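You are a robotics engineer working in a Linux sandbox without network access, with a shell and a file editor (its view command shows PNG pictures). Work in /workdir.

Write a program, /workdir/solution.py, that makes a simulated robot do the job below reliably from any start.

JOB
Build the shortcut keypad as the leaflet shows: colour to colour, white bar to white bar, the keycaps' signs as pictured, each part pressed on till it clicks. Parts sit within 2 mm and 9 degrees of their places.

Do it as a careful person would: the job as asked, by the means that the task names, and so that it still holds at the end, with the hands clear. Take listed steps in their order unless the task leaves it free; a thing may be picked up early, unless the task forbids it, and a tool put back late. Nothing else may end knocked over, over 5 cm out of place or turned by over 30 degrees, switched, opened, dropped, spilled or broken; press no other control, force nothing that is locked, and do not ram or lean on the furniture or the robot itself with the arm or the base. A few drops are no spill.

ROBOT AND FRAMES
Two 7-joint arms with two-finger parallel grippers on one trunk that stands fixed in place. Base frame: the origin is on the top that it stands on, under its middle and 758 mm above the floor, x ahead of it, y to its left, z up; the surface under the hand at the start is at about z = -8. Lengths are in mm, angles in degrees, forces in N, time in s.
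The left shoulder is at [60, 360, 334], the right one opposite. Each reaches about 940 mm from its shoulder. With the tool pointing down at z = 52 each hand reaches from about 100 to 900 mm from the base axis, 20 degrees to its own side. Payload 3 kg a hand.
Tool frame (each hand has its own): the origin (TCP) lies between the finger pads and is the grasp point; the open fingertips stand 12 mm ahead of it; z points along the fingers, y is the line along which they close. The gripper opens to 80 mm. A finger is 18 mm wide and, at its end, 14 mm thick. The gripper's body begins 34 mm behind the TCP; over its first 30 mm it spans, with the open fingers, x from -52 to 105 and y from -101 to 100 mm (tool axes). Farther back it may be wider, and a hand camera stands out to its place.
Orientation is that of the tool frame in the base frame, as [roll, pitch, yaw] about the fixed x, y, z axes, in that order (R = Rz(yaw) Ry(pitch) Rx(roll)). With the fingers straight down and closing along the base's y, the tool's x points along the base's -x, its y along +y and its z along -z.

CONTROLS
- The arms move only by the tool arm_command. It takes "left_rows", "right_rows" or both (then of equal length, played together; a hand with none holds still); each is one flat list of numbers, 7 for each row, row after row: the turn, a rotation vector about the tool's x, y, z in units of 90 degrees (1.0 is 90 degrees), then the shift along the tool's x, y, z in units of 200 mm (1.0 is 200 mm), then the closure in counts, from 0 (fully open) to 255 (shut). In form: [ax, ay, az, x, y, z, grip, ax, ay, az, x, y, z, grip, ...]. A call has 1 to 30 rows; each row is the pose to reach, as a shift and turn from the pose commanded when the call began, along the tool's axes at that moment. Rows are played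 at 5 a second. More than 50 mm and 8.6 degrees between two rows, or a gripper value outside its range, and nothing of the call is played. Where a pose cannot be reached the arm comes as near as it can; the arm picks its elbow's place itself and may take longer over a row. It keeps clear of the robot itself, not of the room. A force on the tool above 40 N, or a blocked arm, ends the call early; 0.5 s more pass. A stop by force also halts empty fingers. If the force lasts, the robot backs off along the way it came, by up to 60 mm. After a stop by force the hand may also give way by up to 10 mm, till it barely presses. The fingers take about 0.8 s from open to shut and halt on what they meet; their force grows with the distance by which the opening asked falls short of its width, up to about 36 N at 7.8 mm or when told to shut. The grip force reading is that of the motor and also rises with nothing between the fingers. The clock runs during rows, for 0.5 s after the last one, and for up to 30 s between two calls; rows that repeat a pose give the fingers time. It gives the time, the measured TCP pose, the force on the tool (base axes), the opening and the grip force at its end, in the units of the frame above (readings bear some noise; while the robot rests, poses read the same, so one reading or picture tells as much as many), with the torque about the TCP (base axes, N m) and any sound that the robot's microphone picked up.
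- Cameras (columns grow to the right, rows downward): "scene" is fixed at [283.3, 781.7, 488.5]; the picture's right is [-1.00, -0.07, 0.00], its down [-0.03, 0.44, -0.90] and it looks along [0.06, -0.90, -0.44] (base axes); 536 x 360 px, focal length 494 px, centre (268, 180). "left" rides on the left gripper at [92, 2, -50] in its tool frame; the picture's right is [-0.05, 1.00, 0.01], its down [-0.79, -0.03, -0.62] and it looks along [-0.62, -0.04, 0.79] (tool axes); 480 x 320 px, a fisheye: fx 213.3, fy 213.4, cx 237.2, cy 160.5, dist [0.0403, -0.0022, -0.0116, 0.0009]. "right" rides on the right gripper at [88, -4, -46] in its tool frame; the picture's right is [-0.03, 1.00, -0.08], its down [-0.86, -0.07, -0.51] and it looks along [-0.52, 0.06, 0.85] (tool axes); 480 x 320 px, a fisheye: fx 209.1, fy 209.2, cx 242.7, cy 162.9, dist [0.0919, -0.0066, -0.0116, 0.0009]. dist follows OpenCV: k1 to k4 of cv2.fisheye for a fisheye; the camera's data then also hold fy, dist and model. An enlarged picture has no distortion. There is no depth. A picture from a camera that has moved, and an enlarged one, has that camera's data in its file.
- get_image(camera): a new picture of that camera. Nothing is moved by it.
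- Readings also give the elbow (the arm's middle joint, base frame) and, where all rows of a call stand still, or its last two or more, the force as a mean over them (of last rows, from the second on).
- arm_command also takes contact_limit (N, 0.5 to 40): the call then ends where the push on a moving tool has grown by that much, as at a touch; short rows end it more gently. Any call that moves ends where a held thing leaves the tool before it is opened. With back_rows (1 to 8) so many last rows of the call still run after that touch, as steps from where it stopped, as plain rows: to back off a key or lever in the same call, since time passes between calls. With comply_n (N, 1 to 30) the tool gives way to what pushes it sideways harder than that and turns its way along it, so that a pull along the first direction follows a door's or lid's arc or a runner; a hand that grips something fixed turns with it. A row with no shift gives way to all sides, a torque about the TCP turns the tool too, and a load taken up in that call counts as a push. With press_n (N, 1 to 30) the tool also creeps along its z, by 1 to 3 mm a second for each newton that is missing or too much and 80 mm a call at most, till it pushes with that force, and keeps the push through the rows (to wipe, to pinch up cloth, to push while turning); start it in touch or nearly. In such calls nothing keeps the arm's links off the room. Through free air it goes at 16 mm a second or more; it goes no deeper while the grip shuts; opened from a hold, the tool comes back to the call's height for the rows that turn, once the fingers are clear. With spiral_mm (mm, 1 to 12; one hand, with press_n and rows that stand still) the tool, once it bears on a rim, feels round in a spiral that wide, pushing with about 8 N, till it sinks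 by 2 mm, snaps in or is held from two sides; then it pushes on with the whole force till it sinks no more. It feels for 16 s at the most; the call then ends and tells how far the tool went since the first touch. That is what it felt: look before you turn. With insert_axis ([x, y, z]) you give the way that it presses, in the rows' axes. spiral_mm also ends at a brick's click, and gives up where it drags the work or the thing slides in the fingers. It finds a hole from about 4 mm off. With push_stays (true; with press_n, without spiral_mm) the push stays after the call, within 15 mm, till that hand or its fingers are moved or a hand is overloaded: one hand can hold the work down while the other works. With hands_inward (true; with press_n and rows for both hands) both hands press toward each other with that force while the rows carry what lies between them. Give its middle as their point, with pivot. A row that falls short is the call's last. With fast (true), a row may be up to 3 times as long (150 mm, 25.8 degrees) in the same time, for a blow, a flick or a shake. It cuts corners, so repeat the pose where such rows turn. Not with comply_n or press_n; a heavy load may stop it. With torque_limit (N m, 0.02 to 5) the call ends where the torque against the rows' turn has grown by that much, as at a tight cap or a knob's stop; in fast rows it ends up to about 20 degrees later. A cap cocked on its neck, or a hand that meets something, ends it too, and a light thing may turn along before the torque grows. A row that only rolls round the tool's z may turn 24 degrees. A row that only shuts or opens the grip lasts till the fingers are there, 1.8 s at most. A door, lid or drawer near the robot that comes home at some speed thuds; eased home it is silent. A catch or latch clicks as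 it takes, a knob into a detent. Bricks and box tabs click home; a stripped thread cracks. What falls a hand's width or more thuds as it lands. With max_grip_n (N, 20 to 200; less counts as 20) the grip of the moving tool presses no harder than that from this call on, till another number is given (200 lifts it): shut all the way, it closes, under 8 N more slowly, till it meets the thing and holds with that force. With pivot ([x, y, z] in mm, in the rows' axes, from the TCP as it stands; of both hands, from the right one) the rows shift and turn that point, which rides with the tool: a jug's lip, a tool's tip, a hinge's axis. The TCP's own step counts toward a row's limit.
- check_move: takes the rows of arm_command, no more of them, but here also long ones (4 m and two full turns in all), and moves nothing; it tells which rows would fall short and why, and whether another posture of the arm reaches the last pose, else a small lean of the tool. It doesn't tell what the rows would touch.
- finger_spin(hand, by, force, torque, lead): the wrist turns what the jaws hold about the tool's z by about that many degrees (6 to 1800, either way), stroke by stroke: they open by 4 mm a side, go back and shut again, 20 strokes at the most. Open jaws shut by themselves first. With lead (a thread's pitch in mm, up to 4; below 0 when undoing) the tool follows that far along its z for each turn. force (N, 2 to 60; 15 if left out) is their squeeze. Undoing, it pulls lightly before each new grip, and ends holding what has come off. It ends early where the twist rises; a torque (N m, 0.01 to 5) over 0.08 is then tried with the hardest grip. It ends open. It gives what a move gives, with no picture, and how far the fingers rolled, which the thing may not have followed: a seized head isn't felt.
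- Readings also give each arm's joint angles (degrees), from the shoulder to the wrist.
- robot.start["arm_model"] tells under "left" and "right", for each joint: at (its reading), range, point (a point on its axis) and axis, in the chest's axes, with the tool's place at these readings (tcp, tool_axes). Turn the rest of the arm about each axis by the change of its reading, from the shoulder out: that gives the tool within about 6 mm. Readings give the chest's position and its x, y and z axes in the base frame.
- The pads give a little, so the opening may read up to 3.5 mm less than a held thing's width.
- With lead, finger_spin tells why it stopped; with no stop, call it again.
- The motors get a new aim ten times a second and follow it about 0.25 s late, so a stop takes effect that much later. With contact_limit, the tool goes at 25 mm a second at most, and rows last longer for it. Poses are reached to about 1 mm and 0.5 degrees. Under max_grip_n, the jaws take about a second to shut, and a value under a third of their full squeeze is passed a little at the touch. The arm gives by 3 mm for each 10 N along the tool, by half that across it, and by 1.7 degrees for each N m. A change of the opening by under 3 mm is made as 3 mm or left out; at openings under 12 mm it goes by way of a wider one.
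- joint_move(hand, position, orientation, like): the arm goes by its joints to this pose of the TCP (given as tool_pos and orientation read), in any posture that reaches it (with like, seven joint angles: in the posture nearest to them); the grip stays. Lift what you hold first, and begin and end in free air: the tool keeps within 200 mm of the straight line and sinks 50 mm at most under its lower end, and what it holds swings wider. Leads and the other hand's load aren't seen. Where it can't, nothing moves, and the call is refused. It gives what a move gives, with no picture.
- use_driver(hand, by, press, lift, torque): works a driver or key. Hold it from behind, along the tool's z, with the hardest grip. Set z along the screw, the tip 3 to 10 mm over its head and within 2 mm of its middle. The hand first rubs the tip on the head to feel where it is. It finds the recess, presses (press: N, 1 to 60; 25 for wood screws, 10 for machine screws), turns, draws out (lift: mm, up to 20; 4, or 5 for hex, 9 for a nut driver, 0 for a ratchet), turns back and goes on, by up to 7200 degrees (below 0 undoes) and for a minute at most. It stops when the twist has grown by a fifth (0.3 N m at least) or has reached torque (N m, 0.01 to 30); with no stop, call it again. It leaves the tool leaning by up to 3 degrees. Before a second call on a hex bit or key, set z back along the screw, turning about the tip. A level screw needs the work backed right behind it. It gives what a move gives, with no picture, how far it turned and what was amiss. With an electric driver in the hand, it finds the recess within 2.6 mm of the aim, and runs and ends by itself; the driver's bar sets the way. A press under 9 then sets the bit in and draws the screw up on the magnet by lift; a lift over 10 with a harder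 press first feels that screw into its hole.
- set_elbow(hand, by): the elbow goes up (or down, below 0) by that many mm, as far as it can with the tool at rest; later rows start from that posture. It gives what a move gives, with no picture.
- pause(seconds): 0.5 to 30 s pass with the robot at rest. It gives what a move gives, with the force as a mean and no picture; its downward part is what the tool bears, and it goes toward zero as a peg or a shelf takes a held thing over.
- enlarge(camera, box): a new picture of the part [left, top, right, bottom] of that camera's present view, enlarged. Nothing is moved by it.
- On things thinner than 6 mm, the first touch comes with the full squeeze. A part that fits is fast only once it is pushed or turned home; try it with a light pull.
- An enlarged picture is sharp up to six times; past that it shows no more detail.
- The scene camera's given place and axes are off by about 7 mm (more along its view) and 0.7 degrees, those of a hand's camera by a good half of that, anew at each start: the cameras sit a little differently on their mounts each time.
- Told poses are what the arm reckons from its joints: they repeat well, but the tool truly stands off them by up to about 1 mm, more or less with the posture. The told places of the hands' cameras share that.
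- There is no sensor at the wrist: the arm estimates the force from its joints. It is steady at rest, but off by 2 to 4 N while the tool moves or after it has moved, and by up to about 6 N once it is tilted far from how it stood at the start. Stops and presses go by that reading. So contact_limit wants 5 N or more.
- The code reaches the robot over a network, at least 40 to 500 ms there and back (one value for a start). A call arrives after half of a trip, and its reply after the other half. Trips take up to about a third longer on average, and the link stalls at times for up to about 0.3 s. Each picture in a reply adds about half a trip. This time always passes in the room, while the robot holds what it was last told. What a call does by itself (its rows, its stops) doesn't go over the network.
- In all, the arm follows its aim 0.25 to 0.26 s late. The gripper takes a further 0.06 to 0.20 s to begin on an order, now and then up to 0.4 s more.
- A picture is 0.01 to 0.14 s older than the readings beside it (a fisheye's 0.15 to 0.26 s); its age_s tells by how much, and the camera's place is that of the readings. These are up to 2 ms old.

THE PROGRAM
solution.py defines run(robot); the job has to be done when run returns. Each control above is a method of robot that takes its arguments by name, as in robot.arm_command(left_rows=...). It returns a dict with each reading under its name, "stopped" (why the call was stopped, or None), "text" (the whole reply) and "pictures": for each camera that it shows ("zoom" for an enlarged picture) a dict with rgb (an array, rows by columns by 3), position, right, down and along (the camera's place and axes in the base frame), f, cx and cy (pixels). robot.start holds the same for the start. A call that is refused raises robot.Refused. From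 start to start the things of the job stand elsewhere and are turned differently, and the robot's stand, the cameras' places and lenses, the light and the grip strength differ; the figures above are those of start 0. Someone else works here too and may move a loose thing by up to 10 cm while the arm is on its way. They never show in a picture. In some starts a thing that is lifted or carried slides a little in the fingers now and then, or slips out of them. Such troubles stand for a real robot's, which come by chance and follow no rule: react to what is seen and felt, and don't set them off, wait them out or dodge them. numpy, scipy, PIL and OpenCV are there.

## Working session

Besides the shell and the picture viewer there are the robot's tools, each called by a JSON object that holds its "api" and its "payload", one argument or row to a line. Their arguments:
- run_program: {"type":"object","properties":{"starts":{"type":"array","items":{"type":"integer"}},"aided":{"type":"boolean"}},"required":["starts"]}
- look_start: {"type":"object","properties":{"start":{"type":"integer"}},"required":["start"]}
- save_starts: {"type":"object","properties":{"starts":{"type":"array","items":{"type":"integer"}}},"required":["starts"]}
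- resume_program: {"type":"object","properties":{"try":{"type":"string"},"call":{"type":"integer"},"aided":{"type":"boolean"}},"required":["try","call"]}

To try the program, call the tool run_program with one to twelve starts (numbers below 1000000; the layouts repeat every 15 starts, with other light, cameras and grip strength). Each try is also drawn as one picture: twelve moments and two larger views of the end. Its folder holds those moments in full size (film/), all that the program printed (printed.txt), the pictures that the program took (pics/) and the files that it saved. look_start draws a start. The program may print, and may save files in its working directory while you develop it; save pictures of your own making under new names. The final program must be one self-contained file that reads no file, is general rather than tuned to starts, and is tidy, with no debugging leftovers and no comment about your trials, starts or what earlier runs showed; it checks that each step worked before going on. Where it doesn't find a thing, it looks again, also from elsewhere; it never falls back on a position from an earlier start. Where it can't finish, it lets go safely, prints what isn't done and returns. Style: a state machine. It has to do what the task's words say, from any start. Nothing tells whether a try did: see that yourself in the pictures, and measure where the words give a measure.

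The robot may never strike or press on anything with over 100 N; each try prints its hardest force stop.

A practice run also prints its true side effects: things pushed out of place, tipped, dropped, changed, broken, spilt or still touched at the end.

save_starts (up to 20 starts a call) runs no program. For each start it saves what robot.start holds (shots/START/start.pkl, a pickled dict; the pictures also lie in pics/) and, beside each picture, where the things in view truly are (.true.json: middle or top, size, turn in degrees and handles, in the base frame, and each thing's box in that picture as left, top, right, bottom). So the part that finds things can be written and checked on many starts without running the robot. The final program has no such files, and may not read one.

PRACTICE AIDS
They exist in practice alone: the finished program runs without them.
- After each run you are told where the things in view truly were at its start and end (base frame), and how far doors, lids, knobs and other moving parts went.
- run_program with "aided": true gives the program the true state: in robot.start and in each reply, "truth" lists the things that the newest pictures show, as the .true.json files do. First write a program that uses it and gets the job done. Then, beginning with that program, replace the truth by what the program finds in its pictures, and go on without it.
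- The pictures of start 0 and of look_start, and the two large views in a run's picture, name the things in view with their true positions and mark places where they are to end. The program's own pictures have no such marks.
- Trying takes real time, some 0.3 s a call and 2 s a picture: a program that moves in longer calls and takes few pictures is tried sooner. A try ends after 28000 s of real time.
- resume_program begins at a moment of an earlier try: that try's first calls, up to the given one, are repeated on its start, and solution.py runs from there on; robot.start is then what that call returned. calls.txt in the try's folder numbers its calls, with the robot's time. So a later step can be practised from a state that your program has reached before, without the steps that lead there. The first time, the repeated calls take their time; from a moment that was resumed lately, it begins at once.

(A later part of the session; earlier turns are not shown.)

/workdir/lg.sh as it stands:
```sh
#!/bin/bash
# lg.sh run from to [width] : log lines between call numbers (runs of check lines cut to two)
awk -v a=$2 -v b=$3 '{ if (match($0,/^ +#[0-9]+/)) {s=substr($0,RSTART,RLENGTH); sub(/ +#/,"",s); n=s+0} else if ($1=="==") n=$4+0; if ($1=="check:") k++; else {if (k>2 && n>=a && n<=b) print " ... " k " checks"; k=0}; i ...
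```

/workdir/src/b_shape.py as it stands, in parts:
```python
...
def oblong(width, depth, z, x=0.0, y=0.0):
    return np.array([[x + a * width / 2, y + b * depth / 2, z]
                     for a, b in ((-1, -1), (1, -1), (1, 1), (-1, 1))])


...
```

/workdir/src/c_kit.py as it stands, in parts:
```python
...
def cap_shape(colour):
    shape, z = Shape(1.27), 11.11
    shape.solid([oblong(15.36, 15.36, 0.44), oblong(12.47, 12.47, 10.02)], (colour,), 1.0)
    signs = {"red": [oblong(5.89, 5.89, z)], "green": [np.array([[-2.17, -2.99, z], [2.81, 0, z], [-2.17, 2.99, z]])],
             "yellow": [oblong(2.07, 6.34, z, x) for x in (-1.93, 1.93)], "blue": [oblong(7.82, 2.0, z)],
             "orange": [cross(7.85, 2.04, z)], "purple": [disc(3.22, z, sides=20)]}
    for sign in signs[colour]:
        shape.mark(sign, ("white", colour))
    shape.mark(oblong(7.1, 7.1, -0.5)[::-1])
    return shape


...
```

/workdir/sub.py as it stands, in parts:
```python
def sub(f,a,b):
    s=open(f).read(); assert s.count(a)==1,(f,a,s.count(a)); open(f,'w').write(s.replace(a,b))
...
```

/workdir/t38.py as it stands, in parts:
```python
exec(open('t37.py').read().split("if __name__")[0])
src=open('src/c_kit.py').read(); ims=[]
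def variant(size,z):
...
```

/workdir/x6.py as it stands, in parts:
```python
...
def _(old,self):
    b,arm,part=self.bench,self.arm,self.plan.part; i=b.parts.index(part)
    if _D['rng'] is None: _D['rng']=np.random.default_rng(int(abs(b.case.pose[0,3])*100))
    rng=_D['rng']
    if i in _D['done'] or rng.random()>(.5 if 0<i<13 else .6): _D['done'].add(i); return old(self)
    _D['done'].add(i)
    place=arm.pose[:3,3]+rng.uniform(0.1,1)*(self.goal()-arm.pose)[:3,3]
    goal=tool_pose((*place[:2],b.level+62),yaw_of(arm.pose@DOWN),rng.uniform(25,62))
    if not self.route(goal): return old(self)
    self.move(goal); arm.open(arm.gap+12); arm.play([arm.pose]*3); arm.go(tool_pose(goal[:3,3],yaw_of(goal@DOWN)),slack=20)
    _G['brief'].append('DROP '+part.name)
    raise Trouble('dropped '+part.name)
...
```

View /workdir/v/a.png

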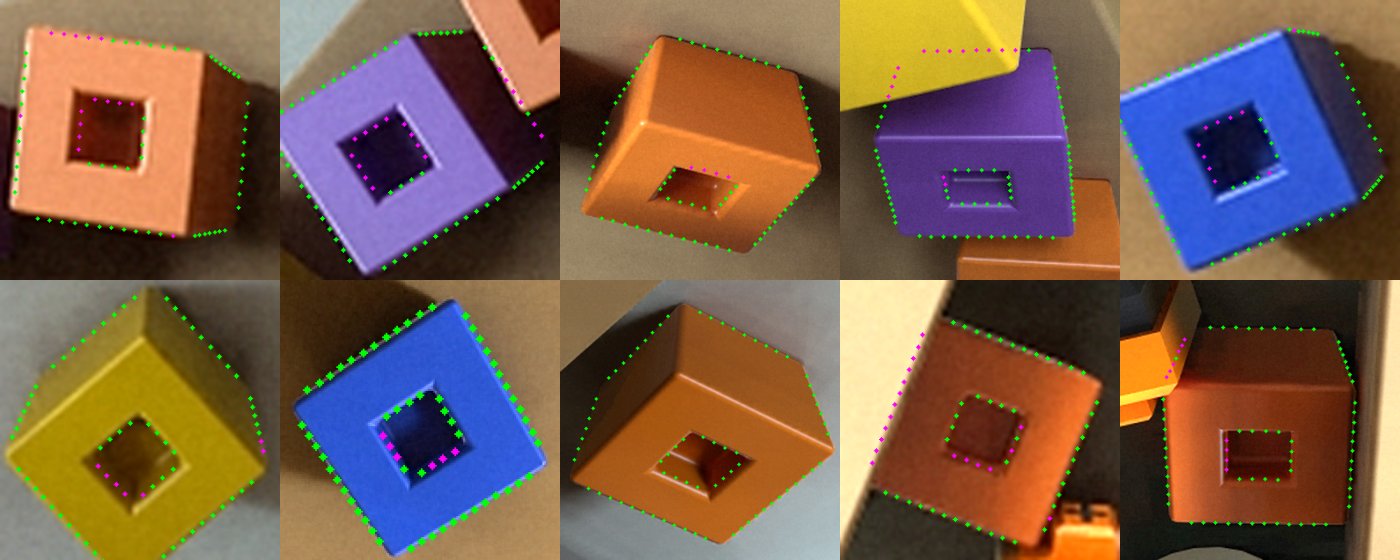

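```bash
cd /workdir && python - <<'E'
from sub import *
sub('src/c_kit.py','oblong(7.1, 7.1, -0.5)','oblong(6.2, 6.2, 0.2)')
sub('x6.py','(.5 if 0<i<13 else .6)','(.3 if i<7 else .45)')
E
./mk.sh x6.py
```

```text
2059 solution.py
```

{"api": "run_program", "payload": {
  "starts": [19,21,25,26,28,29],
  "aided": true
}}

```text
start 19: the program ran to its end; ended at 2277 s after 1488 calls; force stops 0; side effects: none; picture: runs/043_start19/film.png
truly, at the start (base frame, mm): keypad case middle [246.0, 77.0, 16.0], turned -30.0 degrees; red key switch middle [337.0, -120.0, 30.0], turned 121.0 degrees; red keycap middle [229.0, -126.0, 28.0], turned -67.0 degrees; green key switch middle [242.0, -164.0, 30.0], turned -176.0 degrees; green keycap middle [241.0, -203.0, 28.0], turned -124.0 degrees; yellow key switch middle [279.0, -119.0, 30.0], turned -158.0 degrees; yellow keycap middle [322.0, -154.0, 28.0], turned 65.0 degrees; blue key switch middle [322.0, -210.0, 30.0], turned -85.0 degrees; blue keycap middle [269.0, -72.0, 28.0], turned 61.0 degrees; orange key switch middle [336.0, -86.0, 30.0], turned 22.0 degrees; orange keycap middle [273.0, -157.0, 28.0], turned -115.0 degrees; purple key switch middle [274.0, -213.0, 30.0], turned 179.0 degrees; purple keycap middle [226.0, -74.0, 28.0], turned -91.0 degrees; volume knob middle [217.0, -259.0, 31.0], turned 32.0 degrees; volume knob middle [301.0, -244.0, 31.0], turned 48.0 degrees; display middle [346.0, -249.0, 30.0], turned 92.0 degrees
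truly, at the end (base frame, mm): keypad case middle [245.0, 77.0, 16.0], turned -30.0 degrees; red key switch middle [202.0, 106.0, 22.0], turned -30.0 degrees; red keycap middle [202.0, 106.0, 31.0], turned -120.0 degrees; green keycap middle [229.0, 91.0, 31.0], turned -30.0 degrees; yellow key switch middle [256.0, -125.0, 31.0], turned 45.0 degrees; yellow keycap middle [326.0, -151.0, 28.0], turned 60.0 degrees; blue key switch middle [182.0, 71.0, 22.0], turned -29.0 degrees; blue keycap middle [182.0, 71.0, 31.0], turned 150.0 degrees; orange key switch middle [209.0, 56.0, 22.0], turned -29.0 degrees; orange keycap middle [209.0, 56.0, 31.0], turned 60.0 degrees; purple key switch middle [235.0, 41.0, 22.0], turned -29.0 degrees; purple keycap middle [264.0, -204.0, 31.0], turned -45.0 degrees; volume knob middle [276.0, 28.0, 30.0], turned 62.0 degrees; volume knob middle [304.0, 77.0, 30.0], turned 53.0 degrees; display middle [242.0, -96.0, 30.0], turned -177.0 degrees; keypad leaflet middle [524.0, -68.0, 135.0], turned -96.0 degrees
something lies under the red switch
[536] Setback in recover: the arm fell short of its pose
[583] Setback in carry: no way leads there
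[587] Setback in set_down: something lies under the red switch
[693] Setback in carry: dropped orange switch
[719] Setback in set_down: something lies under the orange switch
[746] Setback in set_down: something lies under the orange switch
[849] Setback in carry: stopped in row 8 (right hand): the arm was blocked (arm near the robot's body); the commanded pose is now the measured one
[902] Setback in grip: the way down to the red keycap is blocked
[919] Setback in grip: the way down to the red keycap is blocked
[933] Setback in grip: the way down to the red keycap is blocked
[952] Setback in carry: dropped red keycap
[1009] Setback in grip: the way down to the red keycap is blocked
[1063] Setback in carry: dropped purple keycap
[1083] Setback in grip: the way down to the purple keycap is blocked
[1094] Setback in grip: the way down to the purple keycap is blocked
[1110] Setback in grip: the way down to the blue keycap is blocked
[1121] Setback in grip: the way down to the purple keycap is blocked
[1133] Setback in grip: the way down to the blue keycap is blocked
[1153] Setback in grip: the way down to the purple keycap is blocked
[1164] Setback in grip: the way down to the purple keycap is blocked
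[1187] GAVE UP purple keycap
[1205] Setback in carry: dropped orange keycap
[1224] Setback in grip: the way down to the orange keycap is blocked
[1313] Setback in grip: the way down to the blue keycap is blocked
[1362] Setback in carry: dropped knob
[1488] The keypad is built.
['calibrate', 'survey', 'DROP display', 'survey', 'set_down:display', 'set_down:display', 'set_down:display', 'set_down:display', 'set_down:display', 'DROP yellow switch', 'survey', 'set_down:yellow switch', 'set_down:yellow switch', 'calibrate', 'DROP red switch', 'survey', 'set_down:red switch', 'set_down:red switch', 'set_down:red switch', 'set_down:red switch', 'set_down:red switch', 'set_down:red switch', 'DROP orange switch', 'survey', 'set_down:orange switch', 'set_down:orange switch', 'set_down:orange switch', 'set_down:orange switch', 'set_down:green keycap', 'DROP red keycap', 'survey', 'set_down:red keycap', 'set_down:red keycap', 'DROP purple keycap', 'survey', 'set_down:purple keycap', 'DROP orange keycap', 'survey', 'set_down:orange keycap', 'set_down:orange keycap', 'DROP knob', 'survey', 'set_down:knob', 'set_down:knob'] pics 278 real 3066

start 21: the program ran to its end; ended at 826 s after 723 calls; force stops 0; side effects: none; picture: runs/043_start21/film.png
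truly, at the start (base frame, mm): keypad case middle [278.0, 112.0, 10.0], turned -169.0 degrees; red key switch middle [207.0, -164.0, 24.0], turned 147.0 degrees; red keycap middle [289.0, -127.0, 22.0], turned 156.0 degrees; green key switch middle [238.0, -135.0, 24.0], turned -64.0 degrees; green keycap middle [264.0, -181.0, 22.0], turned 44.0 degrees; yellow key switch middle [204.0, -96.0, 24.0], turned 79.0 degrees; yellow keycap middle [312.0, -205.0, 22.0], turned 29.0 degrees; blue key switch middle [258.0, -93.0, 24.0], turned 157.0 degrees; blue keycap middle [306.0, -171.0, 22.0], turned -61.0 degrees; orange key switch middle [207.0, -223.0, 24.0], turned 145.0 degrees; orange keycap middle [263.0, -227.0, 22.0], turned 95.0 degrees; purple key switch middle [202.0, -132.0, 24.0], turned 29.0 degrees; purple keycap middle [288.0, -73.0, 22.0], turned 102.0 degrees; volume knob middle [201.0, -257.0, 24.0], turned -30.0 degrees; volume knob middle [269.0, -259.0, 24.0], turned -159.0 degrees; display middle [319.0, -252.0, 24.0], turned 104.0 degrees
truly, at the end (base frame, mm): keypad case middle [277.0, 114.0, 10.0], turned -168.0 degrees; green keycap middle [297.0, 114.0, 25.0], turned -167.0 degrees; yellow keycap middle [268.0, 108.0, 25.0], turned 12.0 degrees; blue keycap middle [318.0, 159.0, 25.0], turned 12.0 degrees; orange keycap middle [289.0, 153.0, 25.0], turned -168.0 degrees; purple keycap middle [260.0, 146.0, 25.0], turned -78.0 degrees; volume knob middle [234.0, 76.0, 23.0], turned 13.0 degrees; volume knob middle [223.0, 129.0, 23.0], turned -146.0 degrees; display middle [305.0, 77.0, 15.0], turned -168.0 degrees; keypad leaflet middle [520.0, -28.0, 125.0], turned -91.0 degrees; laptop lid middle [313.0, 381.0, 10.0], turned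 to -0.0 degrees (shut 0.0, open 110.0); laptop middle [313.0, 381.0, 0.0], turned -87.0 degrees; keypad parts board middle [254.0, -174.0, 8.0], turned -91.0 degrees
truly, parts that move: laptop lid turns from 0 (shut) to 110 (open) degrees: -0 at the start, -0 to -0 on the way, -0 at the end
[402] Setback in carry: dropped green keycap
[528] Setback in carry: dropped purple keycap
[723] The keypad is built.
['calibrate', 'survey', 'push:display', 'push:red switch', 'set_down:orange switch', 'push:orange switch', 'DROP green keycap', 'survey', 'set_down:green keycap', 'set_down:green keycap', 'DROP purple keycap', 'survey', 'set_down:purple keycap'] pics 173 real 1100

start 25: the program ran to its end; ended at 1233 s after 849 calls; force stops 0; side effects: none; picture: runs/043_start25/film.png
truly, at the start (base frame, mm): keypad case middle [248.0, 107.0, 10.0], turned -1.0 degrees; red key switch middle [340.0, -54.0, 24.0], turned 53.0 degrees; red keycap middle [206.0, -82.0, 23.0], turned -54.0 degrees; green key switch middle [271.0, -91.0, 24.0], turned 126.0 degrees; green keycap middle [234.0, 5.0, 23.0], turned -122.0 degrees; yellow key switch middle [326.0, -148.0, 24.0], turned -100.0 degrees; yellow keycap middle [283.0, -57.0, 23.0], turned 98.0 degrees; blue key switch middle [203.0, -120.0, 24.0], turned -163.0 degrees; blue keycap middle [241.0, -149.0, 23.0], turned -41.0 degrees; orange key switch middle [347.0, -23.0, 24.0], turned -109.0 degrees; orange keycap middle [230.0, -51.0, 23.0], turned 88.0 degrees; purple key switch middle [296.0, 5.0, 24.0], turned -132.0 degrees; purple keycap middle [324.0, -90.0, 23.0], turned 172.0 degrees; volume knob middle [181.0, -172.0, 25.0], turned -25.0 degrees; volume knob middle [236.0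, -184.0, 25.0], turned -33.0 degrees; display middle [307.0, -189.0, 24.0], turned 79.0 degrees
truly, at the end (base frame, mm): keypad case middle [248.0, 107.0, 10.0], turned 0.0 degrees; red key switch middle [196.0, 111.0, 16.0], turned 0.0 degrees; yellow key switch middle [257.0, 111.0, 16.0], turned 0.0 degrees; orange key switch middle [227.0, 71.0, 16.0], turned 0.0 degrees; purple key switch middle [257.0, 71.0, 16.0], turned 0.0 degrees; purple keycap middle [257.0, 71.0, 26.0], turned -90.0 degrees; volume knob middle [299.0, 81.0, 24.0], turned -1.0 degrees; display middle [227.0, 150.0, 15.0], turned 0.0 degrees; keypad parts board middle [270.0, -95.0, 8.0], turned -101.0 degrees; keypad leaflet middle [541.0, 24.0, 117.0], turned -87.0 degrees; laptop lid middle [290.0, 419.0, 10.0], turned to -0.0 degrees (shut 0.0, open 110.0); laptop middle [290.0, 419.0, 0.0], turned -83.0 degrees
truly, parts that move: laptop lid turns from 0 (shut) to 110 (open) degrees: -0 at the start, -0 to -0 on the way, -0 at the end
[161] Setback in carry: dropped green switch
[341] Setback in carry: dropped orange switch
[503] Setback in carry: dropped green keycap
[609] Setback in carry: dropped purple keycap
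[803] Setback in carry: dropped knob
[849] The keypad is built.
['calibrate', 'survey', 'DROP green switch', 'survey', 'calibrate', 'push:purple switch', 'DROP orange switch', 'survey', 'set_down:orange switch', 'DROP green keycap', 'survey', 'set_down:green keycap', 'DROP purple keycap', 'survey', 'set_down:purple keycap', 'set_down:purple keycap', 'DROP knob', 'survey'] pics 194 real 1613

start 26: the program ran to its end; ended at 1781 s after 1201 calls; force stops 0; side effects: none; picture: runs/043_start26/film.png
truly, at the start (base frame, mm): keypad case middle [277.0, 193.0, 7.0], turned 136.0 degrees; red key switch middle [240.0, 36.0, 21.0], turned 97.0 degrees; red keycap middle [303.0, -61.0, 19.0], turned 131.0 degrees; green key switch middle [285.0, 6.0, 21.0], turned 76.0 degrees; green keycap middle [320.0, 21.0, 19.0], turned 177.0 degrees; yellow key switch middle [271.0, -73.0, 21.0], turned 164.0 degrees; yellow keycap middle [339.0, 59.0, 19.0], turned -133.0 degrees; blue key switch middle [367.0, -7.0, 21.0], turned -113.0 degrees; blue keycap middle [249.0, -12.0, 19.0], turned 107.0 degrees; orange key switch middle [269.0, -38.0, 21.0], turned -171.0 degrees; orange keycap middle [311.0, -23.0, 19.0], turned -81.0 degrees; purple key switch middle [269.0, 50.0, 21.0], turned -107.0 degrees; purple keycap middle [354.0, -52.0, 19.0], turned 173.0 degrees; volume knob middle [286.0, -119.0, 21.0], turned 135.0 degrees; volume knob middle [323.0, -98.0, 21.0], turned -3.0 degrees; display middle [363.0, -101.0, 21.0], turned 109.0 degrees
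truly, at the end (base frame, mm): keypad case middle [275.0, 192.0, 7.0], turned 136.0 degrees; red key switch middle [295.0, 49.0, 21.0], turned 39.0 degrees; red keycap middle [303.0, -62.0, 19.0], turned 130.0 degrees; green key switch middle [287.0, 175.0, 13.0], turned 136.0 degrees; green keycap middle [287.0, 175.0, 22.0], turned 136.0 degrees; yellow key switch middle [265.0, 195.0, 13.0], turned 136.0 degrees; yellow keycap middle [265.0, 195.0, 22.0], turned -44.0 degrees; blue key switch middle [335.0, 183.0, 13.0], turned 136.0 degrees; blue keycap middle [335.0, 183.0, 22.0], turned 137.0 degrees; orange key switch middle [313.0, 203.0, 13.0], turned 136.0 degrees; orange keycap middle [313.0, 203.0, 22.0], turned 46.0 degrees; purple key switch middle [292.0, 224.0, 13.0], turned 136.0 degrees; purple keycap middle [292.0, 224.0, 22.0], turned 136.0 degrees; volume knob middle [257.0, 244.0, 20.0], turned 61.0 degrees; volume knob middle [220.0, 206.0, 20.0], turned -107.0 degrees; display middle [261.0, 148.0, 12.0], turned 136.0 degrees
[245] Setback in carry: dropped red switch
[447] GAVE UP red switch
[465] Setback in carry: dropped purple switch
[721] Setback in carry: dropped green keycap
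[733] Setback in approach: the green keycap is not where it was
[955] Setback in carry: dropped blue keycap
[992] Setback in check: the blue keycap is not seen on its seat
[1047] Setback in grip: the way down to the blue keycap is blocked
[1201] Setback in finish: no view from above is in reach
[1201] The keypad is built.
['calibrate', 'survey', 'push:yellow switch', 'push:green switch', 'set_down:red switch', 'DROP red switch', 'survey', 'set_down:red switch', 'set_down:red switch', 'set_down:red switch', 'set_down:red switch', 'set_down:red switch', 'set_down:red switch', 'set_down:red switch', 'set_down:red switch', 'set_down:red switch', 'DROP purple switch', 'survey', 'set_down:purple switch', 'set_down:purple switch', 'push:orange switch', 'set_down:blue switch', 'push:yellow keycap', 'DROP green keycap', 'survey', 'survey', 'calibrate', 'set_down:green keycap', 'set_down:green keycap', 'DROP blue keycap', 'survey', 'set_down:blue keycap', 'set_down:blue keycap'] pics 244 real 2430

start 28: the program ran to its end; ended at 1051 s after 789 calls; force stops 0; side effects: none; picture: runs/043_start28/film.png
truly, at the start (base frame, mm): keypad case middle [325.0, 126.0, 10.0], turned 5.0 degrees; red key switch middle [324.0, -64.0, 25.0], turned 121.0 degrees; red keycap middle [263.0, -1.0, 23.0], turned 163.0 degrees; green key switch middle [211.0, -117.0, 25.0], turned -33.0 degrees; green keycap middle [274.0, -81.0, 23.0], turned 42.0 degrees; yellow key switch middle [334.0, -14.0, 25.0], turned 24.0 degrees; yellow keycap middle [261.0, -42.0, 23.0], turned 167.0 degrees; blue key switch middle [216.0, -63.0, 25.0], turned -107.0 degrees; blue keycap middle [223.0, -20.0, 23.0], turned -133.0 degrees; orange key switch middle [313.0,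 -105.0, 25.0], turned 43.0 degrees; orange keycap middle [266.0, -116.0, 23.0], turned 68.0 degrees; purple key switch middle [209.0, 18.0, 25.0], turned 178.0 degrees; purple keycap middle [331.0, 21.0, 23.0], turned 21.0 degrees; volume knob middle [210.0, -153.0, 25.0], turned -170.0 degrees; volume knob middle [279.0, -160.0, 25.0], turned -137.0 degrees; display middle [340.0, -146.0, 25.0], turned 92.0 degrees
truly, at the end (base frame, mm): keypad case middle [327.0, 130.0, 10.0], turned 5.0 degrees; red key switch middle [274.0, 129.0, 16.0], turned 5.0 degrees; red keycap middle [274.0, 129.0, 26.0], turned -85.0 degrees; green keycap middle [305.0, 132.0, 26.0], turned 4.0 degrees; yellow key switch middle [336.0, 134.0, 16.0], turned 5.0 degrees; yellow keycap middle [336.0, 134.0, 26.0], turned -175.0 degrees; blue keycap middle [277.0, 88.0, 26.0], turned -175.0 degrees; orange key switch middle [308.0, 91.0, 16.0], turned 5.0 degrees; orange keycap middle [308.0, 91.0, 26.0], turned 5.0 degrees; purple keycap middle [340.0, 93.0, 26.0], turned 5.0 degrees; volume knob middle [381.0, 107.0, 24.0], turned 151.0 degrees; volume knob middle [376.0, 163.0, 24.0], turned -12.0 degrees; display middle [302.0, 172.0, 15.0], turned 5.0 degrees; keypad leaflet middle [515.0, -45.0, 131.0], turned -102.0 degrees; keypad parts board middle [265.0, -74.0, 9.0], turned -89.0 degrees; laptop lid middle [393.0, 406.0, 9.0], turned to -0.0 degrees (shut 0.0, open 110.0)
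truly, parts that move: laptop lid turns from 0 (shut) to 110 (open) degrees: -0 at the start, -0 to -0 on the way, -0 at the end
[185] Setback in carry: dropped red switch
[430] Setback in carry: dropped red keycap
[697] Setback in carry: dropped knob
[789] The keypad is built.
['calibrate', 'survey', 'DROP red switch', 'survey', 'set_down:purple keycap', 'set_down:red switch', 'DROP red keycap', 'survey', 'set_down:red keycap', 'set_down:red keycap', 'push:orange keycap', 'DROP knob', 'survey', 'set_down:knob', 'set_down:knob'] pics 195 real 1496

start 29: the program ran to its end; ended at 2512 s after 1339 calls; force stops 0; side effects: none; picture: runs/043_start29/film.png
truly, at the start (base frame, mm): keypad case middle [187.0, 101.0, 11.0], turned -95.0 degrees; red key switch middle [200.0, -109.0, 26.0], turned 106.0 degrees; red keycap middle [293.0, -72.0, 24.0], turned 115.0 degrees; green key switch middle [182.0, -79.0, 26.0], turned -54.0 degrees; green keycap middle [244.0, -127.0, 24.0], turned -102.0 degrees; yellow key switch middle [192.0, -26.0, 26.0], turned 83.0 degrees; yellow keycap middle [286.0, -173.0, 24.0], turned -53.0 degrees; blue key switch middle [256.0, -81.0, 26.0], turned 135.0 degrees; blue keycap middle [298.0, -129.0, 24.0], turned 145.0 degrees; orange key switch middle [239.0, -46.0, 26.0], turned 5.0 degrees; orange keycap middle [312.0, -30.0, 24.0], turned -32.0 degrees; purple keycap middle [229.0, -157.0, 24.0], turned 93.0 degrees; volume knob middle [203.0, -230.0, 27.0], turned -64.0 degrees; display middle [280.0, -220.0, 26.0], turned 84.0 degrees; keypad leaflet middle [463.0, -15.0, 133.0], turned -91.0 degrees; pencil middle [515.0, -308.0, 76.0], turned -108.0 degrees
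truly, at the end (base frame, mm): keypad case middle [188.0, 100.0, 11.0], turned -95.0 degrees; red keycap middle [196.0, 153.0, 27.0], turned -5.0 degrees; green keycap middle [194.0, 122.0, 27.0], turned -94.0 degrees; blue keycap middle [155.0, 156.0, 27.0], turned -94.0 degrees; orange keycap middle [153.0, 125.0, 27.0], turned -4.0 degrees; purple keycap middle [150.0, 94.0, 27.0], turned 175.0 degrees; volume knob middle [156.0, 51.0, 25.0], turned 115.0 degrees; volume knob middle [213.0, 46.0, 25.0], turned -39.0 degrees; display middle [234.0, 118.0, 16.0], turned -95.0 degrees; keypad leaflet middle [463.0, -15.0, 133.0], turned -91.0 degrees; keypad parts board middle [236.0, -126.0, 10.0], turned -97.0 degrees
truly, parts that move: wide desk drawer slides from 0 (shut) to 340 (open) mm: 0 at the start, 0 to 0 on the way, 0 at the end; notebook cover turns from 0 (shut) to 170 (open) degrees: -0 at the start, -0 to -0 on the way, -0 at the end; laptop lid turns from 0 (shut) to 110 (open) degrees: -0 at the start, -0 to -0 on the way, -0 at the end
[128] Setback in carry: dropped yellow switch
[146] Setback in approach: the yellow switch is not where it was
[198] Setback in approach: the yellow switch is not where it was
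[213] Setback in approach: the yellow switch is not where it was
[227] Setback in approach: the yellow switch is not where it was
[430] GAVE UP yellow switch
[592] Setback in align: the arm fell short of its pose
[614] Setback in align: the arm fell short of its pose
[680] Setback in carry: dropped blue switch
[773] Setback in carry: dropped green keycap
[822] Setback in carry: stopped in row 8 (right hand): the held thing left the tool; the commanded pose is now the measured one
[941] Setback in carry: dropped red keycap
[1083] Setback in carry: dropped orange keycap
[1099] Setback in grip: the way down to the orange keycap is blocked
[1152] Setback in grip: the orange keycap can't be carried there with this grasp
[1339] The keypad is built.
['calibrate', 'survey', 'DROP yellow switch', 'survey', 'survey', 'calibrate', 'survey', 'survey', 'survey', 'survey', 'survey', 'survey', 'survey', 'survey', 'push:green switch', 'push:red switch', 'set_down:orange switch', 'set_down:orange switch', 'DROP blue switch', 'survey', 'set_down:blue switch', 'DROP green keycap', 'survey', 'set_down:green keycap', 'survey', 'set_down:green keycap', 'set_down:green keycap', 'DROP red keycap', 'survey', 'set_down:red keycap', 'set_down:red keycap', 'DROP orange keycap', 'survey', 'set_down:orange keycap', 'set_down:orange keycap'] pics 383 real 3640
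```

```bash
cd /workdir; for s in 19 21 25 26 28 29; do echo $s drops $(grep -c "dropped" runs/043_start$s/log.txt) $(grep "GAVE" runs/043_start$s/log.txt); done; cat > br.sh <<'E'
#!/bin/bash
# brief view of a stretch of a log
./lg.sh $1 $2 $3 400 | grep -E "^==|^!!|PLAN|find_loose|TRUTH|stopped" | grep -vE "== (recover|grip)" | sed -E -e 's/ d \[[^]]*\]\[[^]]*\]//' -e 's/ t=[0-9]+ real=[0-9]+//' -e 's/find_loose //' -e 's/\]\[[^]]*\]/]/' -e 's/\.[0-9]+([] ,])/\1/g;' -e 's/q=0 /q=? /' | sed -e ':a;N;$!ba;s/\n TRUTH/ T/g' | cut -c1-${4:-150}
E
sed -i 's|-e .s/\\.\[0-9\]+(\[\] ,\])/\\1/g;. -e .s/q=0 /q=? /.|-e "s/([0-9]{2})\\.[0-9]+/\\1/g"|' br.sh; chmod +x br.sh; cat br.sh | tail -1; ./br.sh 043_start26 245 345; grep '!!' runs/043_start19/log.txt | head -24 | cut -c1-100
```

```text
19 drops 8 !! GAVE UP display !! GAVE UP yellow switch !! GAVE UP purple keycap
21 drops 2
25 drops 5
26 drops 4 !! GAVE UP red switch
28 drops 3
29 drops 5 !! GAVE UP yellow switch
./lg.sh $1 $2 $3 400 | grep -E "^==|^!!|PLAN|find_loose|TRUTH|stopped" | grep -vE "== (recover|grip)" | sed -E -e 's/ d \[[^]]*\]\[[^]]*\]//' -e 's/ t=[0-9]+ real=[0-9]+//' -e 's/find_loose //' -e 's/\]\[[^]]*\]/]/' -e "s/([0-9]{2})\.[0-9]+/\1/g" | sed -e ':a;N;$!ba;s/\n TRUTH/ T/g' | cut -c1-${4:-150}
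!! Setback in carry: dropped red switch
== survey call 246 right red switch
 v57 red switch q=0.55 [282 30 21] hue 0.03 tilt 90 under 3.5 T tilt 90 err [-0.2 -0.3 0.6]
 v58 red switch q=0.48 [485 176 -8.68] hue 0.02 tilt 0 under -19 T tilt 90 err [207 140 -22]
 v59 red switch q=0.44 [310 149 20] hue 0.03 tilt 0 under 9.7 T tilt 90 err [ 32 113 6.6]
 v60 red switch q=0.41 [466 -2.22 -8.68] hue 0.01 tilt 0 under -19 T tilt 90 err [188 -38 -22]
 v61 red switch q=0.18 [356 -48 10 ] hue 0.07 tilt 0 under -0.3 T tilt 90 err [ 78 -84 -3.3]
 v58 red switch q=0.48 [459 157 -8.68] hue 0.03 tilt 0 under -19 T tilt 90 err [181 121 -22]
 v59 red switch q=0.11 [335 181 10 ] hue 0.34 tilt 0 under -0.3 T tilt 90 err [ 57 145 -3.3]
 v62 red switch q=0.36 [310 198 16] hue 0.09 tilt 0 under 5.4 T tilt 90 err [ 32 162 2.4]
== approach call 256 right red switch
 PLAN cost 7.6 right yaw None rest [303 39 18] grasp 0/-60 twist 22 radius 452 hand 84 fingers [21 2.5 ]
 v63 red switch q=0.78 [282 30 21] hue 0.04 tilt 90 under 3.5 T tilt 90 err [-0.2 -0.2 0.6]
 v64 red switch q=0.75 [282 30 21 ] hue 0.07 tilt 90 under 3.5 T tilt 90 err [-0.3 0.2 0.5]
== set_down call 267 right red switch
== approach call 272 right red switch
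 PLAN cost 2.3 right yaw None rest [300 42 14 ] grasp 0/-17 twist 30 radius 469 hand 66 fingers [23 6.98]
 v65 red switch q=0.71 [301 42 21 ] hue 0.03 tilt 91 under 3.5 T tilt 90 err [-0.6 0.2 0.6]
== approach call 276 right red switch
 PLAN cost 7.7 right yaw None rest [303 39 18] grasp -1/-61 twist 30 radius 471 hand 68 fingers [21 3.45]
 v66 red switch q=0.83 [301 42 21] hue 0.04 tilt 90 under 3.5 T tilt 90 err [-0.5 0.3 0.5]
 v67 red switch q=0.78 [301 42 21] hue 0.05 tilt 91 under 3.5 T tilt 90 err [-0.7 0.4 0.6]
== set_down call 290 right red switch
== approach call 295 right red switch
 PLAN cost 2.4 right yaw None rest [300 42 14] grasp -0/-19 twist 31 radius 470 hand 66 fingers [23 6.96]
 v68 red switch q=0.75 [300 42 21] hue 0.03 tilt 91 under 3.5 T tilt 90 err [-0.5 -0.1 0.6]
== approach call 299 right red switch
 PLAN cost 7.8 right yaw None rest [303 39 18] grasp -1/-61 twist 29 radius 471 hand 68 fingers [18 2.19]
 v69 red switch q=0.80 [300 43 21] hue 0.04 tilt 90 under 3.5 T tilt 90 err [-0.2 0.1 0.5]
 v70 red switch q=0.78 [300 42 21] hue 0.04 tilt 91 under 3.5 T tilt 90 err [-0.3 0.1 0.6]
== set_down call 310 right red switch
 #313 10r {'contact_limit': 8} [305, 39, 30] Fz 0.3 gap 13 ['stopped in row 10 (right hand): the force on the tool changed by as much as was asked; th
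== approach call 315 right red switch
 PLAN cost 2.4 right yaw None rest [300 42 14] grasp -0/-19 twist 31 radius 470 hand 65 fingers [23 5.87]
 v71 red switch q=0.71 [302 43 21 ] hue 0.03 tilt 91 under 3.5 T tilt 90 err [0. 0.6 0.6]
== approach call 319 right red switch
 PLAN cost 7.7 right yaw None rest [303 39 18] grasp -1/-61 twist 30 radius 473 hand 67 fingers [21 3. ]
 v72 red switch q=0.80 [302 43 21 ] hue 0.04 tilt 90 under 3.5 T tilt 90 err [0. 0.6 0.6]
 v73 red switch q=0.78 [302 43 21] hue 0.04 tilt 91 under 3.5 T tilt 90 err [0.1 0.8 0.6]
== set_down call 331 right red switch
== approach call 336 right red switch
 PLAN cost 2.4 right yaw None rest [300 42 14] grasp -0/-19 twist 31 radius 470 hand 66 fingers [23 6.54]
 v74 red switch q=0.72 [301 42 21] hue 0.03 tilt 91 under 3.5 T tilt 90 err [0.3 0.6 0.6]
== approach call 340 right red switch
 PLAN cost 7.7 right yaw None rest [303 39 18] grasp -1/-61 twist 30 radius 471 hand 68 fingers [21 2.97]
 v75 red switch q=0.79 [301 42 21] hue 0.05 tilt 90 under 3.5 T tilt 90 err [0.2 0.8 0.6]
!! Setback in carry: dropped display
!! Setback in grip: the way down to the display is blocked
!! GAVE UP display
!! Setback in grip: the way down to the yellow switch is blocked
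!! Setback in carry: dropped yellow switch
!! Setback in grip: the way down to the yellow switch is blocked
!! Setback in grip: the way down to the yellow switch is blocked
!! Setback in grip: the way down to the yellow switch is blocked
!! Setback in grip: the way down to the yellow switch is blocked
!! Setback in grip: the way down to the yellow switch is blocked
!! Setback in grip: the way down to the yellow switch is blocked
!! GAVE UP yellow switch
!! Setback in carry: dropped red switch
!! Setback in set_down: something lies under the red switch
!! Setback in set_down: something lies under the red switch
!! Setback in set_down: something lies under the red switch
!! Setback in recover: the arm fell short of its pose
!! Setback in carry: no way leads there
!! Setback in set_down: something lies under the red switch
!! Setback in carry: dropped orange switch
!! Setback in set_down: something lies under the orange switch
!! Setback in set_down: something lies under the orange switch
!! Setback in carry: stopped in row 8 (right hand): the arm was blocked (arm near the robot's body);
!! Setback in grip: the way down to the red keycap is blocked
```

```bash
cd /workdir && grep -E "CAL|TOUCH" runs/043_start19/log.txt; grep -B3 "is blocked" runs/043_start19/log.txt | grep -E "CENTRE|contact_limit" | sed -e 's/  */ /g' -e 's/first.*//' -e "s/{'contact_limit': 8}//" -e 's/ (.* hand).*//' | paste - - | cut -c1-170 | awk 'NR%2==1' ; ./br.sh 043_start19 100 275 140 | grep -v "^== approach"
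```

```text
   CAL 6 [ 3.26 -2.15 -6.86][ 0.5 -0.1  0. ] 0.9910292866451722 19.43063477698223
   TOUCH 0.27 19.7
   TOUCH -1.51 19.7
   CAL 6 [-2.21 -6.34 -1.57][-0.1 -0.2 -0.1] 0.9955228228323705 19.69730878599355
 CENTRE 0.6 [305.36 -96.63 40.86] calls 1 	 #143 10r  [305.8, -97.5, 47.4] F [-1.1, 0.8, 2.2] gap 23.9 ['stopped in row 8
 CENTRE 0.6 [ 259.41 -120.41 38.35] calls 2 	 #319 10r  [260.3, -120.5, 51.9] F [-1.2, -2.3, 0.4] gap 19.4 ['stopped in row 5
 CENTRE 0.6 [ 256.9 -120.94 40.17] calls 0 	 #367 10r  [256.5, -121.0, 46.8] F [0.0, -0.8, 1.7] gap 21.4 ['stopped in row 8
 CENTRE 0.6 [ 257.89 -120.34 40.25] calls 3 	 #425 10r  [258.6, -120.8, 43.5] F [0.7, 0.5, -1.0] gap 21.7 ['stopped in row 10
 CENTRE 0.6 [ 228.82 -126.97 36.48] calls 3 	 #902 10r  [228.7, -126.7, 50.1] F [-1.1, 2.3, -0.2] gap 32.3 ['stopped in row 5
 CENTRE 0.6 [ 230.83 -131.96 38.1 ] calls 0 	 #933 10r  [230.1, -131.3, 50.9] F [-1.2, 1.5, 0.2] gap 26.3 ['stopped in row 6
 CENTRE 0.6 [241.96 -62.27 38.19] calls 1 	 #1083 10r  [242.2, -62.2, 51.6] F [1.1, 2.5, 1.3] gap 26.5 ['stopped in row 5
 CENTRE 0.6 [263.09 -76.39 36.48] calls 2 	 #1110 10r  [263.3, -76.2, 53.4] F [0.4, 1.8, 1.0] gap 32.5 ['stopped in row 5
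 CENTRE 0.6 [267.95 -77.94 38.1 ] calls 2 	 #1133 10r  [268.2, -77.1, 55.1] F [-2.8, 2.4, 2.1] gap 26.4 ['stopped in row 4
 CENTRE 0.6 [236.38 -63.41 39.28] calls 0 	 #1164 10r  [235.9, -64.4, 53.7] F [-0.3, 2.5, 3.0] gap 23.7 ['stopped in row 4
 CENTRE 0.6 [263.59 -79.09 36.48] calls 1 	 #1313 10r  [263.8, -79.1, 53.5] F [1.7, -0.7, 0.1] gap 32.3 ['stopped in row 3
 PLAN cost 6.2 left yaw None rest [301 -86 24] grasp 0/0 twist -130 radius 426 hand 99 fingers [23 1.54]
 v33 display q=0.78 [244 -18 0.93] hue 0.00 tilt 39 under -20 T tilt 37 err [ 0. -0.3 -0.7]
 v34 display q=0.82 [244 -17 0.68] hue 0.00 tilt 37 under -20 T tilt 37 err [-0.1 0.1 -0.8]
== set_down call 120 left display
 PLAN cost 4.9 left yaw None rest [301 -86 24] grasp 0/0 twist -73 radius 513 hand 33 fingers [28 8.69]
 v35 display q=0.78 [301 -83 32] hue 0.00 tilt 89 under 3.6 T tilt 90 err [-1.1 0. -0.4]
 PLAN cost 11 left yaw None rest [301 -83 32] grasp 1/0 twist -73 radius 513 hand 34 fingers [23 10]
 v36 display q=0.80 [ 302 -104 32] hue 0.00 tilt 90 under 3.6 T tilt 90 err [-1. -7.5 -0.3]
 PLAN cost 11 left yaw None rest [301 -97 32] grasp 1/-0 twist -73 radius 520 hand 33 fingers [23 8.31]
 v37 display q=0.79 [ 302 -103 32] hue 0.00 tilt 90 under 3.6 T tilt 90 err [-1. -6.7 -0.3]
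 v38 display q=0.84 [ 301 -103 32] hue 0.00 tilt 90 under 3.6 T tilt 90 err [-1.8 -6.7 -0.6]
 #143 10r {'contact_limit': 8} [305, -97, 47] Fz 2.2 gap 23 ['stopped in row 8 (left hand): the force on the tool changed by as much as was 
!! Setback in grip: the way down to the display is blocked
 PLAN cost 12 left yaw None rest [ 249 -105 43] grasp -30/-0 twist -72 radius 516 hand 91 fingers [23 4.25]
 v39 display q=0.90 [302 -83 32] hue 0.00 tilt 90 under 3.6 T tilt 90 err [-1. 0.8 0.5]
 PLAN cost 12 left yaw None rest [249 -91 43] grasp 30/-0 twist -73 radius 511 hand 91 fingers [23 6.69]
 v40 display q=0.88 [ 302 -104 32] hue 0.00 tilt 90 under 3.6 T tilt 90 err [-0.7 -6.8 0.5]
 PLAN cost 12 left yaw None rest [ 249 -105 43] grasp -30/-0 twist -73 radius 518 hand 91 fingers [23 5.09]
 v41 display q=0.86 [ 302 -103 32 ] hue 0.00 tilt 90 under 3.6 T tilt 90 err [-0.8 -6. 0.4]
 v42 display q=0.79 [ 304 -104 38] hue 0.00 tilt 90 under 10 T tilt 90 err [ 1.5 -6.6 6.9]
 PLAN cost 12 left yaw None rest [ 249 -105 43] grasp -30/-0 twist -73 radius 519 hand 92 fingers [23 10]
 v43 display q=0.86 [302 -83 32] hue 0.00 tilt 90 under 3.6 T tilt 90 err [-0.8 0.6 0.4]
 PLAN cost 12 left yaw None rest [249 -91 43] grasp 30/-0 twist -73 radius 511 hand 91 fingers [23 6.71]
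 v44 display q=0.88 [302 -83 32] hue 0.00 tilt 90 under 3.6 T tilt 90 err [-0.8 0.6 0.4]
 v45 display q=0.88 [302 -83 32] hue 0.00 tilt 89 under 3.6 T tilt 90 err [-0.8 0.4 0.5]
== set_down call 178 left display
 PLAN cost 7.6 left yaw None rest [249 -93 33] grasp 42/-60 twist 23 radius 501 hand 98 fingers [51 7.87]
 v46 display q=0.75 [242 -91 32] hue 0.00 tilt 90 under 3.6 T tilt 90 err [-0.3 0.3 -0.6]
 PLAN cost 10 left yaw None rest [249 -93 25] grasp -0/-60 twist 23 radius 498 hand 99 fingers [44 0.98]
 v47 display q=0.79 [242 -91 32] hue 0.00 tilt 90 under 3.6 T tilt 90 err [-0.7 0.2 -0.6]
 v48 display q=0.84 [242 -92 32] hue 0.00 tilt 91 under 3.6 T tilt 90 err [-0.6 -0.3 -0.4]
== set_down call 199 left display
 #202 9r {'contact_limit': 8} [249, -94, 41] Fz 2.1 gap 39 ['stopped in row 9 (left hand): the force on the tool changed by as much as was a
 PLAN cost 5.3 left yaw None rest [249 -94 24] grasp -0/-48 twist 23 radius 494 hand 99 fingers [49 3.82]
 v49 display q=0.77 [249 -92 24 ] hue 0.00 tilt 38 under 3.6 T tilt 37 err [-0.2 -0. -0.1]
 v50 display q=0.80 [249 -92 24] hue 0.00 tilt 37 under 3.6 T tilt 37 err [-0.5 0.1 -0. ]
== set_down call 216 left display
 PLAN cost 3.8 left yaw None rest [249 -95 24] grasp -0/-36 twist 22 radius 494 hand 99 fingers [49 4.19]
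 v51 display q=0.73 [249 -94 24] hue 0.00 tilt 36 under 3.6 T tilt 37 err [-0.3 -0.8 -0.1]
 v52 display q=0.81 [248 -90 27] hue 0.00 tilt 39 under 6.5 T tilt 37 err [-1.5 3.3 2.7]
== set_down call 233 left display
!! GAVE UP display
 PLAN cost 0.0 left yaw 0 rest None grasp 0/0 twist -48 radius 527 hand 60 fingers [24 6.38]
 v53 yellow switch q=0.96 [ 278 -119 23] hue 0.01 tilt 0 under 3.6 T tilt 0 err [-1.2 -0.2 0.7]
 v54 yellow switch q=0.96 [ 279 -118 23] hue 0.02 tilt 0 under 3.6 T tilt 0 err [-0.8 0. 0.7]
 #250 10r {'contact_limit': 8} [279, -118, 53] Fz 2.2 gap 24 ['stopped in row 6 (left hand): the force on the tool changed by as much as was
!! Setback in grip: the way down to the yellow switch is blocked
 PLAN cost 0.4 left yaw 0 rest None grasp -0/0 twist -138 radius 527 hand 71 fingers [24 14]
 v55 yellow switch q=0.89 [ 279 -120 23] hue 0.01 tilt 0 under 3.6 T tilt 0 err [-0.1 0.3 0.7]
 v56 yellow switch q=0.91 [ 279 -120 23] hue 0.00 tilt 0 under 3.6 T tilt 0 err [-0. 0.4 0.7]
!! Setback in carry: dropped yellow switch
== survey call 270 left yellow switch
```

```bash
cd /workdir && ./lg.sh 043_start19 240 268 260 | grep -E "#|PLAN" | sed -e 's/the force on the tool changed by as much as was asked; the commanded pose is now the measured one/LIMIT/'; grep -E "#(89[5-9]|90[0-2]|91[6-9]|93[0-3]|94[0-9]|110[5-9]|1110|131[0-3]) |PLAN.*xxx" runs/043_start19/log.txt | sed -e 's/  */ /g' -e 's/the force on the tool changed by as much as was asked; the commanded pose is now the measured one/LIMIT/' | cut -c1-160
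```

```text
 #242 12r [233.1, -137.2, 106.4] Fz -0.6 gap 24.4 [ 42 21 27 132 -19 31 -74]
 #243 joint_move [ 68 18 3 132 -2 29 -86] [124.0, 193.0, 608.1] 
 #246 5r [278.5, -119.8, 57.1] Fz 0.0 gap 24.4 [ 63 26 2 131 -2 23 -91]
 #249 3r [279.4, -119.1, 56.9] Fz 0.8 gap 24.4 
 #250 10r {'contact_limit': 8} [279.6, -118.4, 53.0] Fz 2.2 gap 24.5 ['stopped in row 6 (left hand): the force on the tool changed by as much as was asked; the commanded pose now li'] 
 #251 2r [279.2, -118.3, 64.2] Fz -0.1 gap 24.4 
 PLAN cost 0.4 left yaw 0 rest None grasp -0/0 twist -138 radius 527 hand 71 fingers [24.05 14.49]
 #254 15r [260.1, -73.2, 106.3] Fz -0.8 gap 24.4 [ 42 14 21 142 -12 26 -174]
 #257 6r [280.2, -120.3, 56.7] Fz -0.4 gap 24.4 [ 47 27 17 130 -18 24 -165]
 #260 10r {'contact_limit': 8} [280.0, -120.8, 41.4] Fz 1.2 gap 24.4 
 #261 2r [280.0, -120.8, 41.4] Fz 1.2 gap 14.0 
 #262 3r [280.2, -120.6, 65.0] Fz -2.5 gap 14.0 
 #265 9r [272.2, -53.6, 81.5] Fz 0.7 gap 14.0 
 #266 joint_move [ -15 42 64 147 -159 34 -58] [309.0, 350.9, 544.8] 
 #267 2r [272.2, -53.9, 82.0] Fz 0.8 gap 26.0 
 #268 3r [272.2, -53.9, 82.0] Fz 0.8 gap 26.0 
 #895 6r [229.1, -127.6, 56.9] F [-1.3, 0.5, -0.2] gap 32.3 [ 70 4 -11 174 17 2 -31]
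 #896 joint_move [107 7 -39 171 48 6 -52] [80.0, -247.9, 640.1] 
 #899 3r [228.1, -126.7, 56.8] F [-1.6, 1.4, -1.9] gap 32.3 
 #900 3r [229.4, -126.6, 56.3] F [-1.3, 1.8, -1.2] gap 32.3 
 #901 3r [228.3, -126.6, 57.2] F [-1.4, 2.2, -0.2] gap 32.3 
 #902 10r {'contact_limit': 8} [228.7, -126.7, 50.1] F [-1.1, 2.3, -0.2] gap 32.3 ['stopped in row 5 (right hand): the force on the tool changed by as much as w
 #918 3r [227.8, -127.0, 56.9] F [-0.2, 2.0, -1.4] gap 32.3 
 #919 10r {'contact_limit': 8} [227.8, -126.1, 48.7] F [-0.5, 1.4, 0.9] gap 32.3 ['stopped in row 5 (right hand): the force on the tool changed by as much as wa
 #930 5r [230.5, -132.3, 57.0] F [-0.6, 1.8, -1.7] gap 26.3 [ 39 3 12 168 -39 18 -22]
 #933 10r {'contact_limit': 8} [230.1, -131.3, 50.9] F [-1.2, 1.5, 0.2] gap 26.3 ['stopped in row 6 (right hand): the force on the tool changed by as much as wa
 #940 5r [223.3, -128.8, 56.6] F [0.9, 0.1, -0.7] gap 26.3 [ 39 3 16 168 18 19 17]
 #943 3r [224.2, -129.6, 56.7] F [-0.1, 0.2, -0.9] gap 26.3 
 #944 10r {'contact_limit': 8} [224.2, -129.6, 37.8] F [-0.5, 1.3, 0.3] gap 26.3 
 #945 2r [224.2, -129.6, 37.8] F [-0.5, 1.4, 0.2] gap 15.9 
 #946 4r [224.0, -129.9, 64.6] F [0.1, 0.6, -2.5] gap 15.9 
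 #949 8r [219.7, -58.7, 82.4] F [0.8, 0.1, 0.5] gap 15.9 
 #1105 6r [262.3, -76.3, 56.5] F [0.4, 0.3, 0.1] gap 32.6 [ 55 9 0 164 0 7 -59]
 #1108 3r [263.8, -76.4, 56.8] F [0.3, 0.8, 0.1] gap 32.6 
 #1109 3r [263.2, -76.9, 56.7] F [0.4, 0.7, -0.3] gap 32.6 
 #1110 10r {'contact_limit': 8} [263.3, -76.2, 53.4] F [0.4, 1.8, 1.0] gap 32.5 ['stopped in row 5 (right hand): the force on the tool changed by as much as was
 #1312 3r [263.8, -78.8, 56.6] F [-0.6, 2.0, 0.4] gap 32.3 
 #1313 10r {'contact_limit': 8} [263.8, -79.1, 53.5] F [1.7, -0.7, 0.1] gap 32.3 ['stopped in row 3 (left hand): the force on the tool changed by as much as was
```

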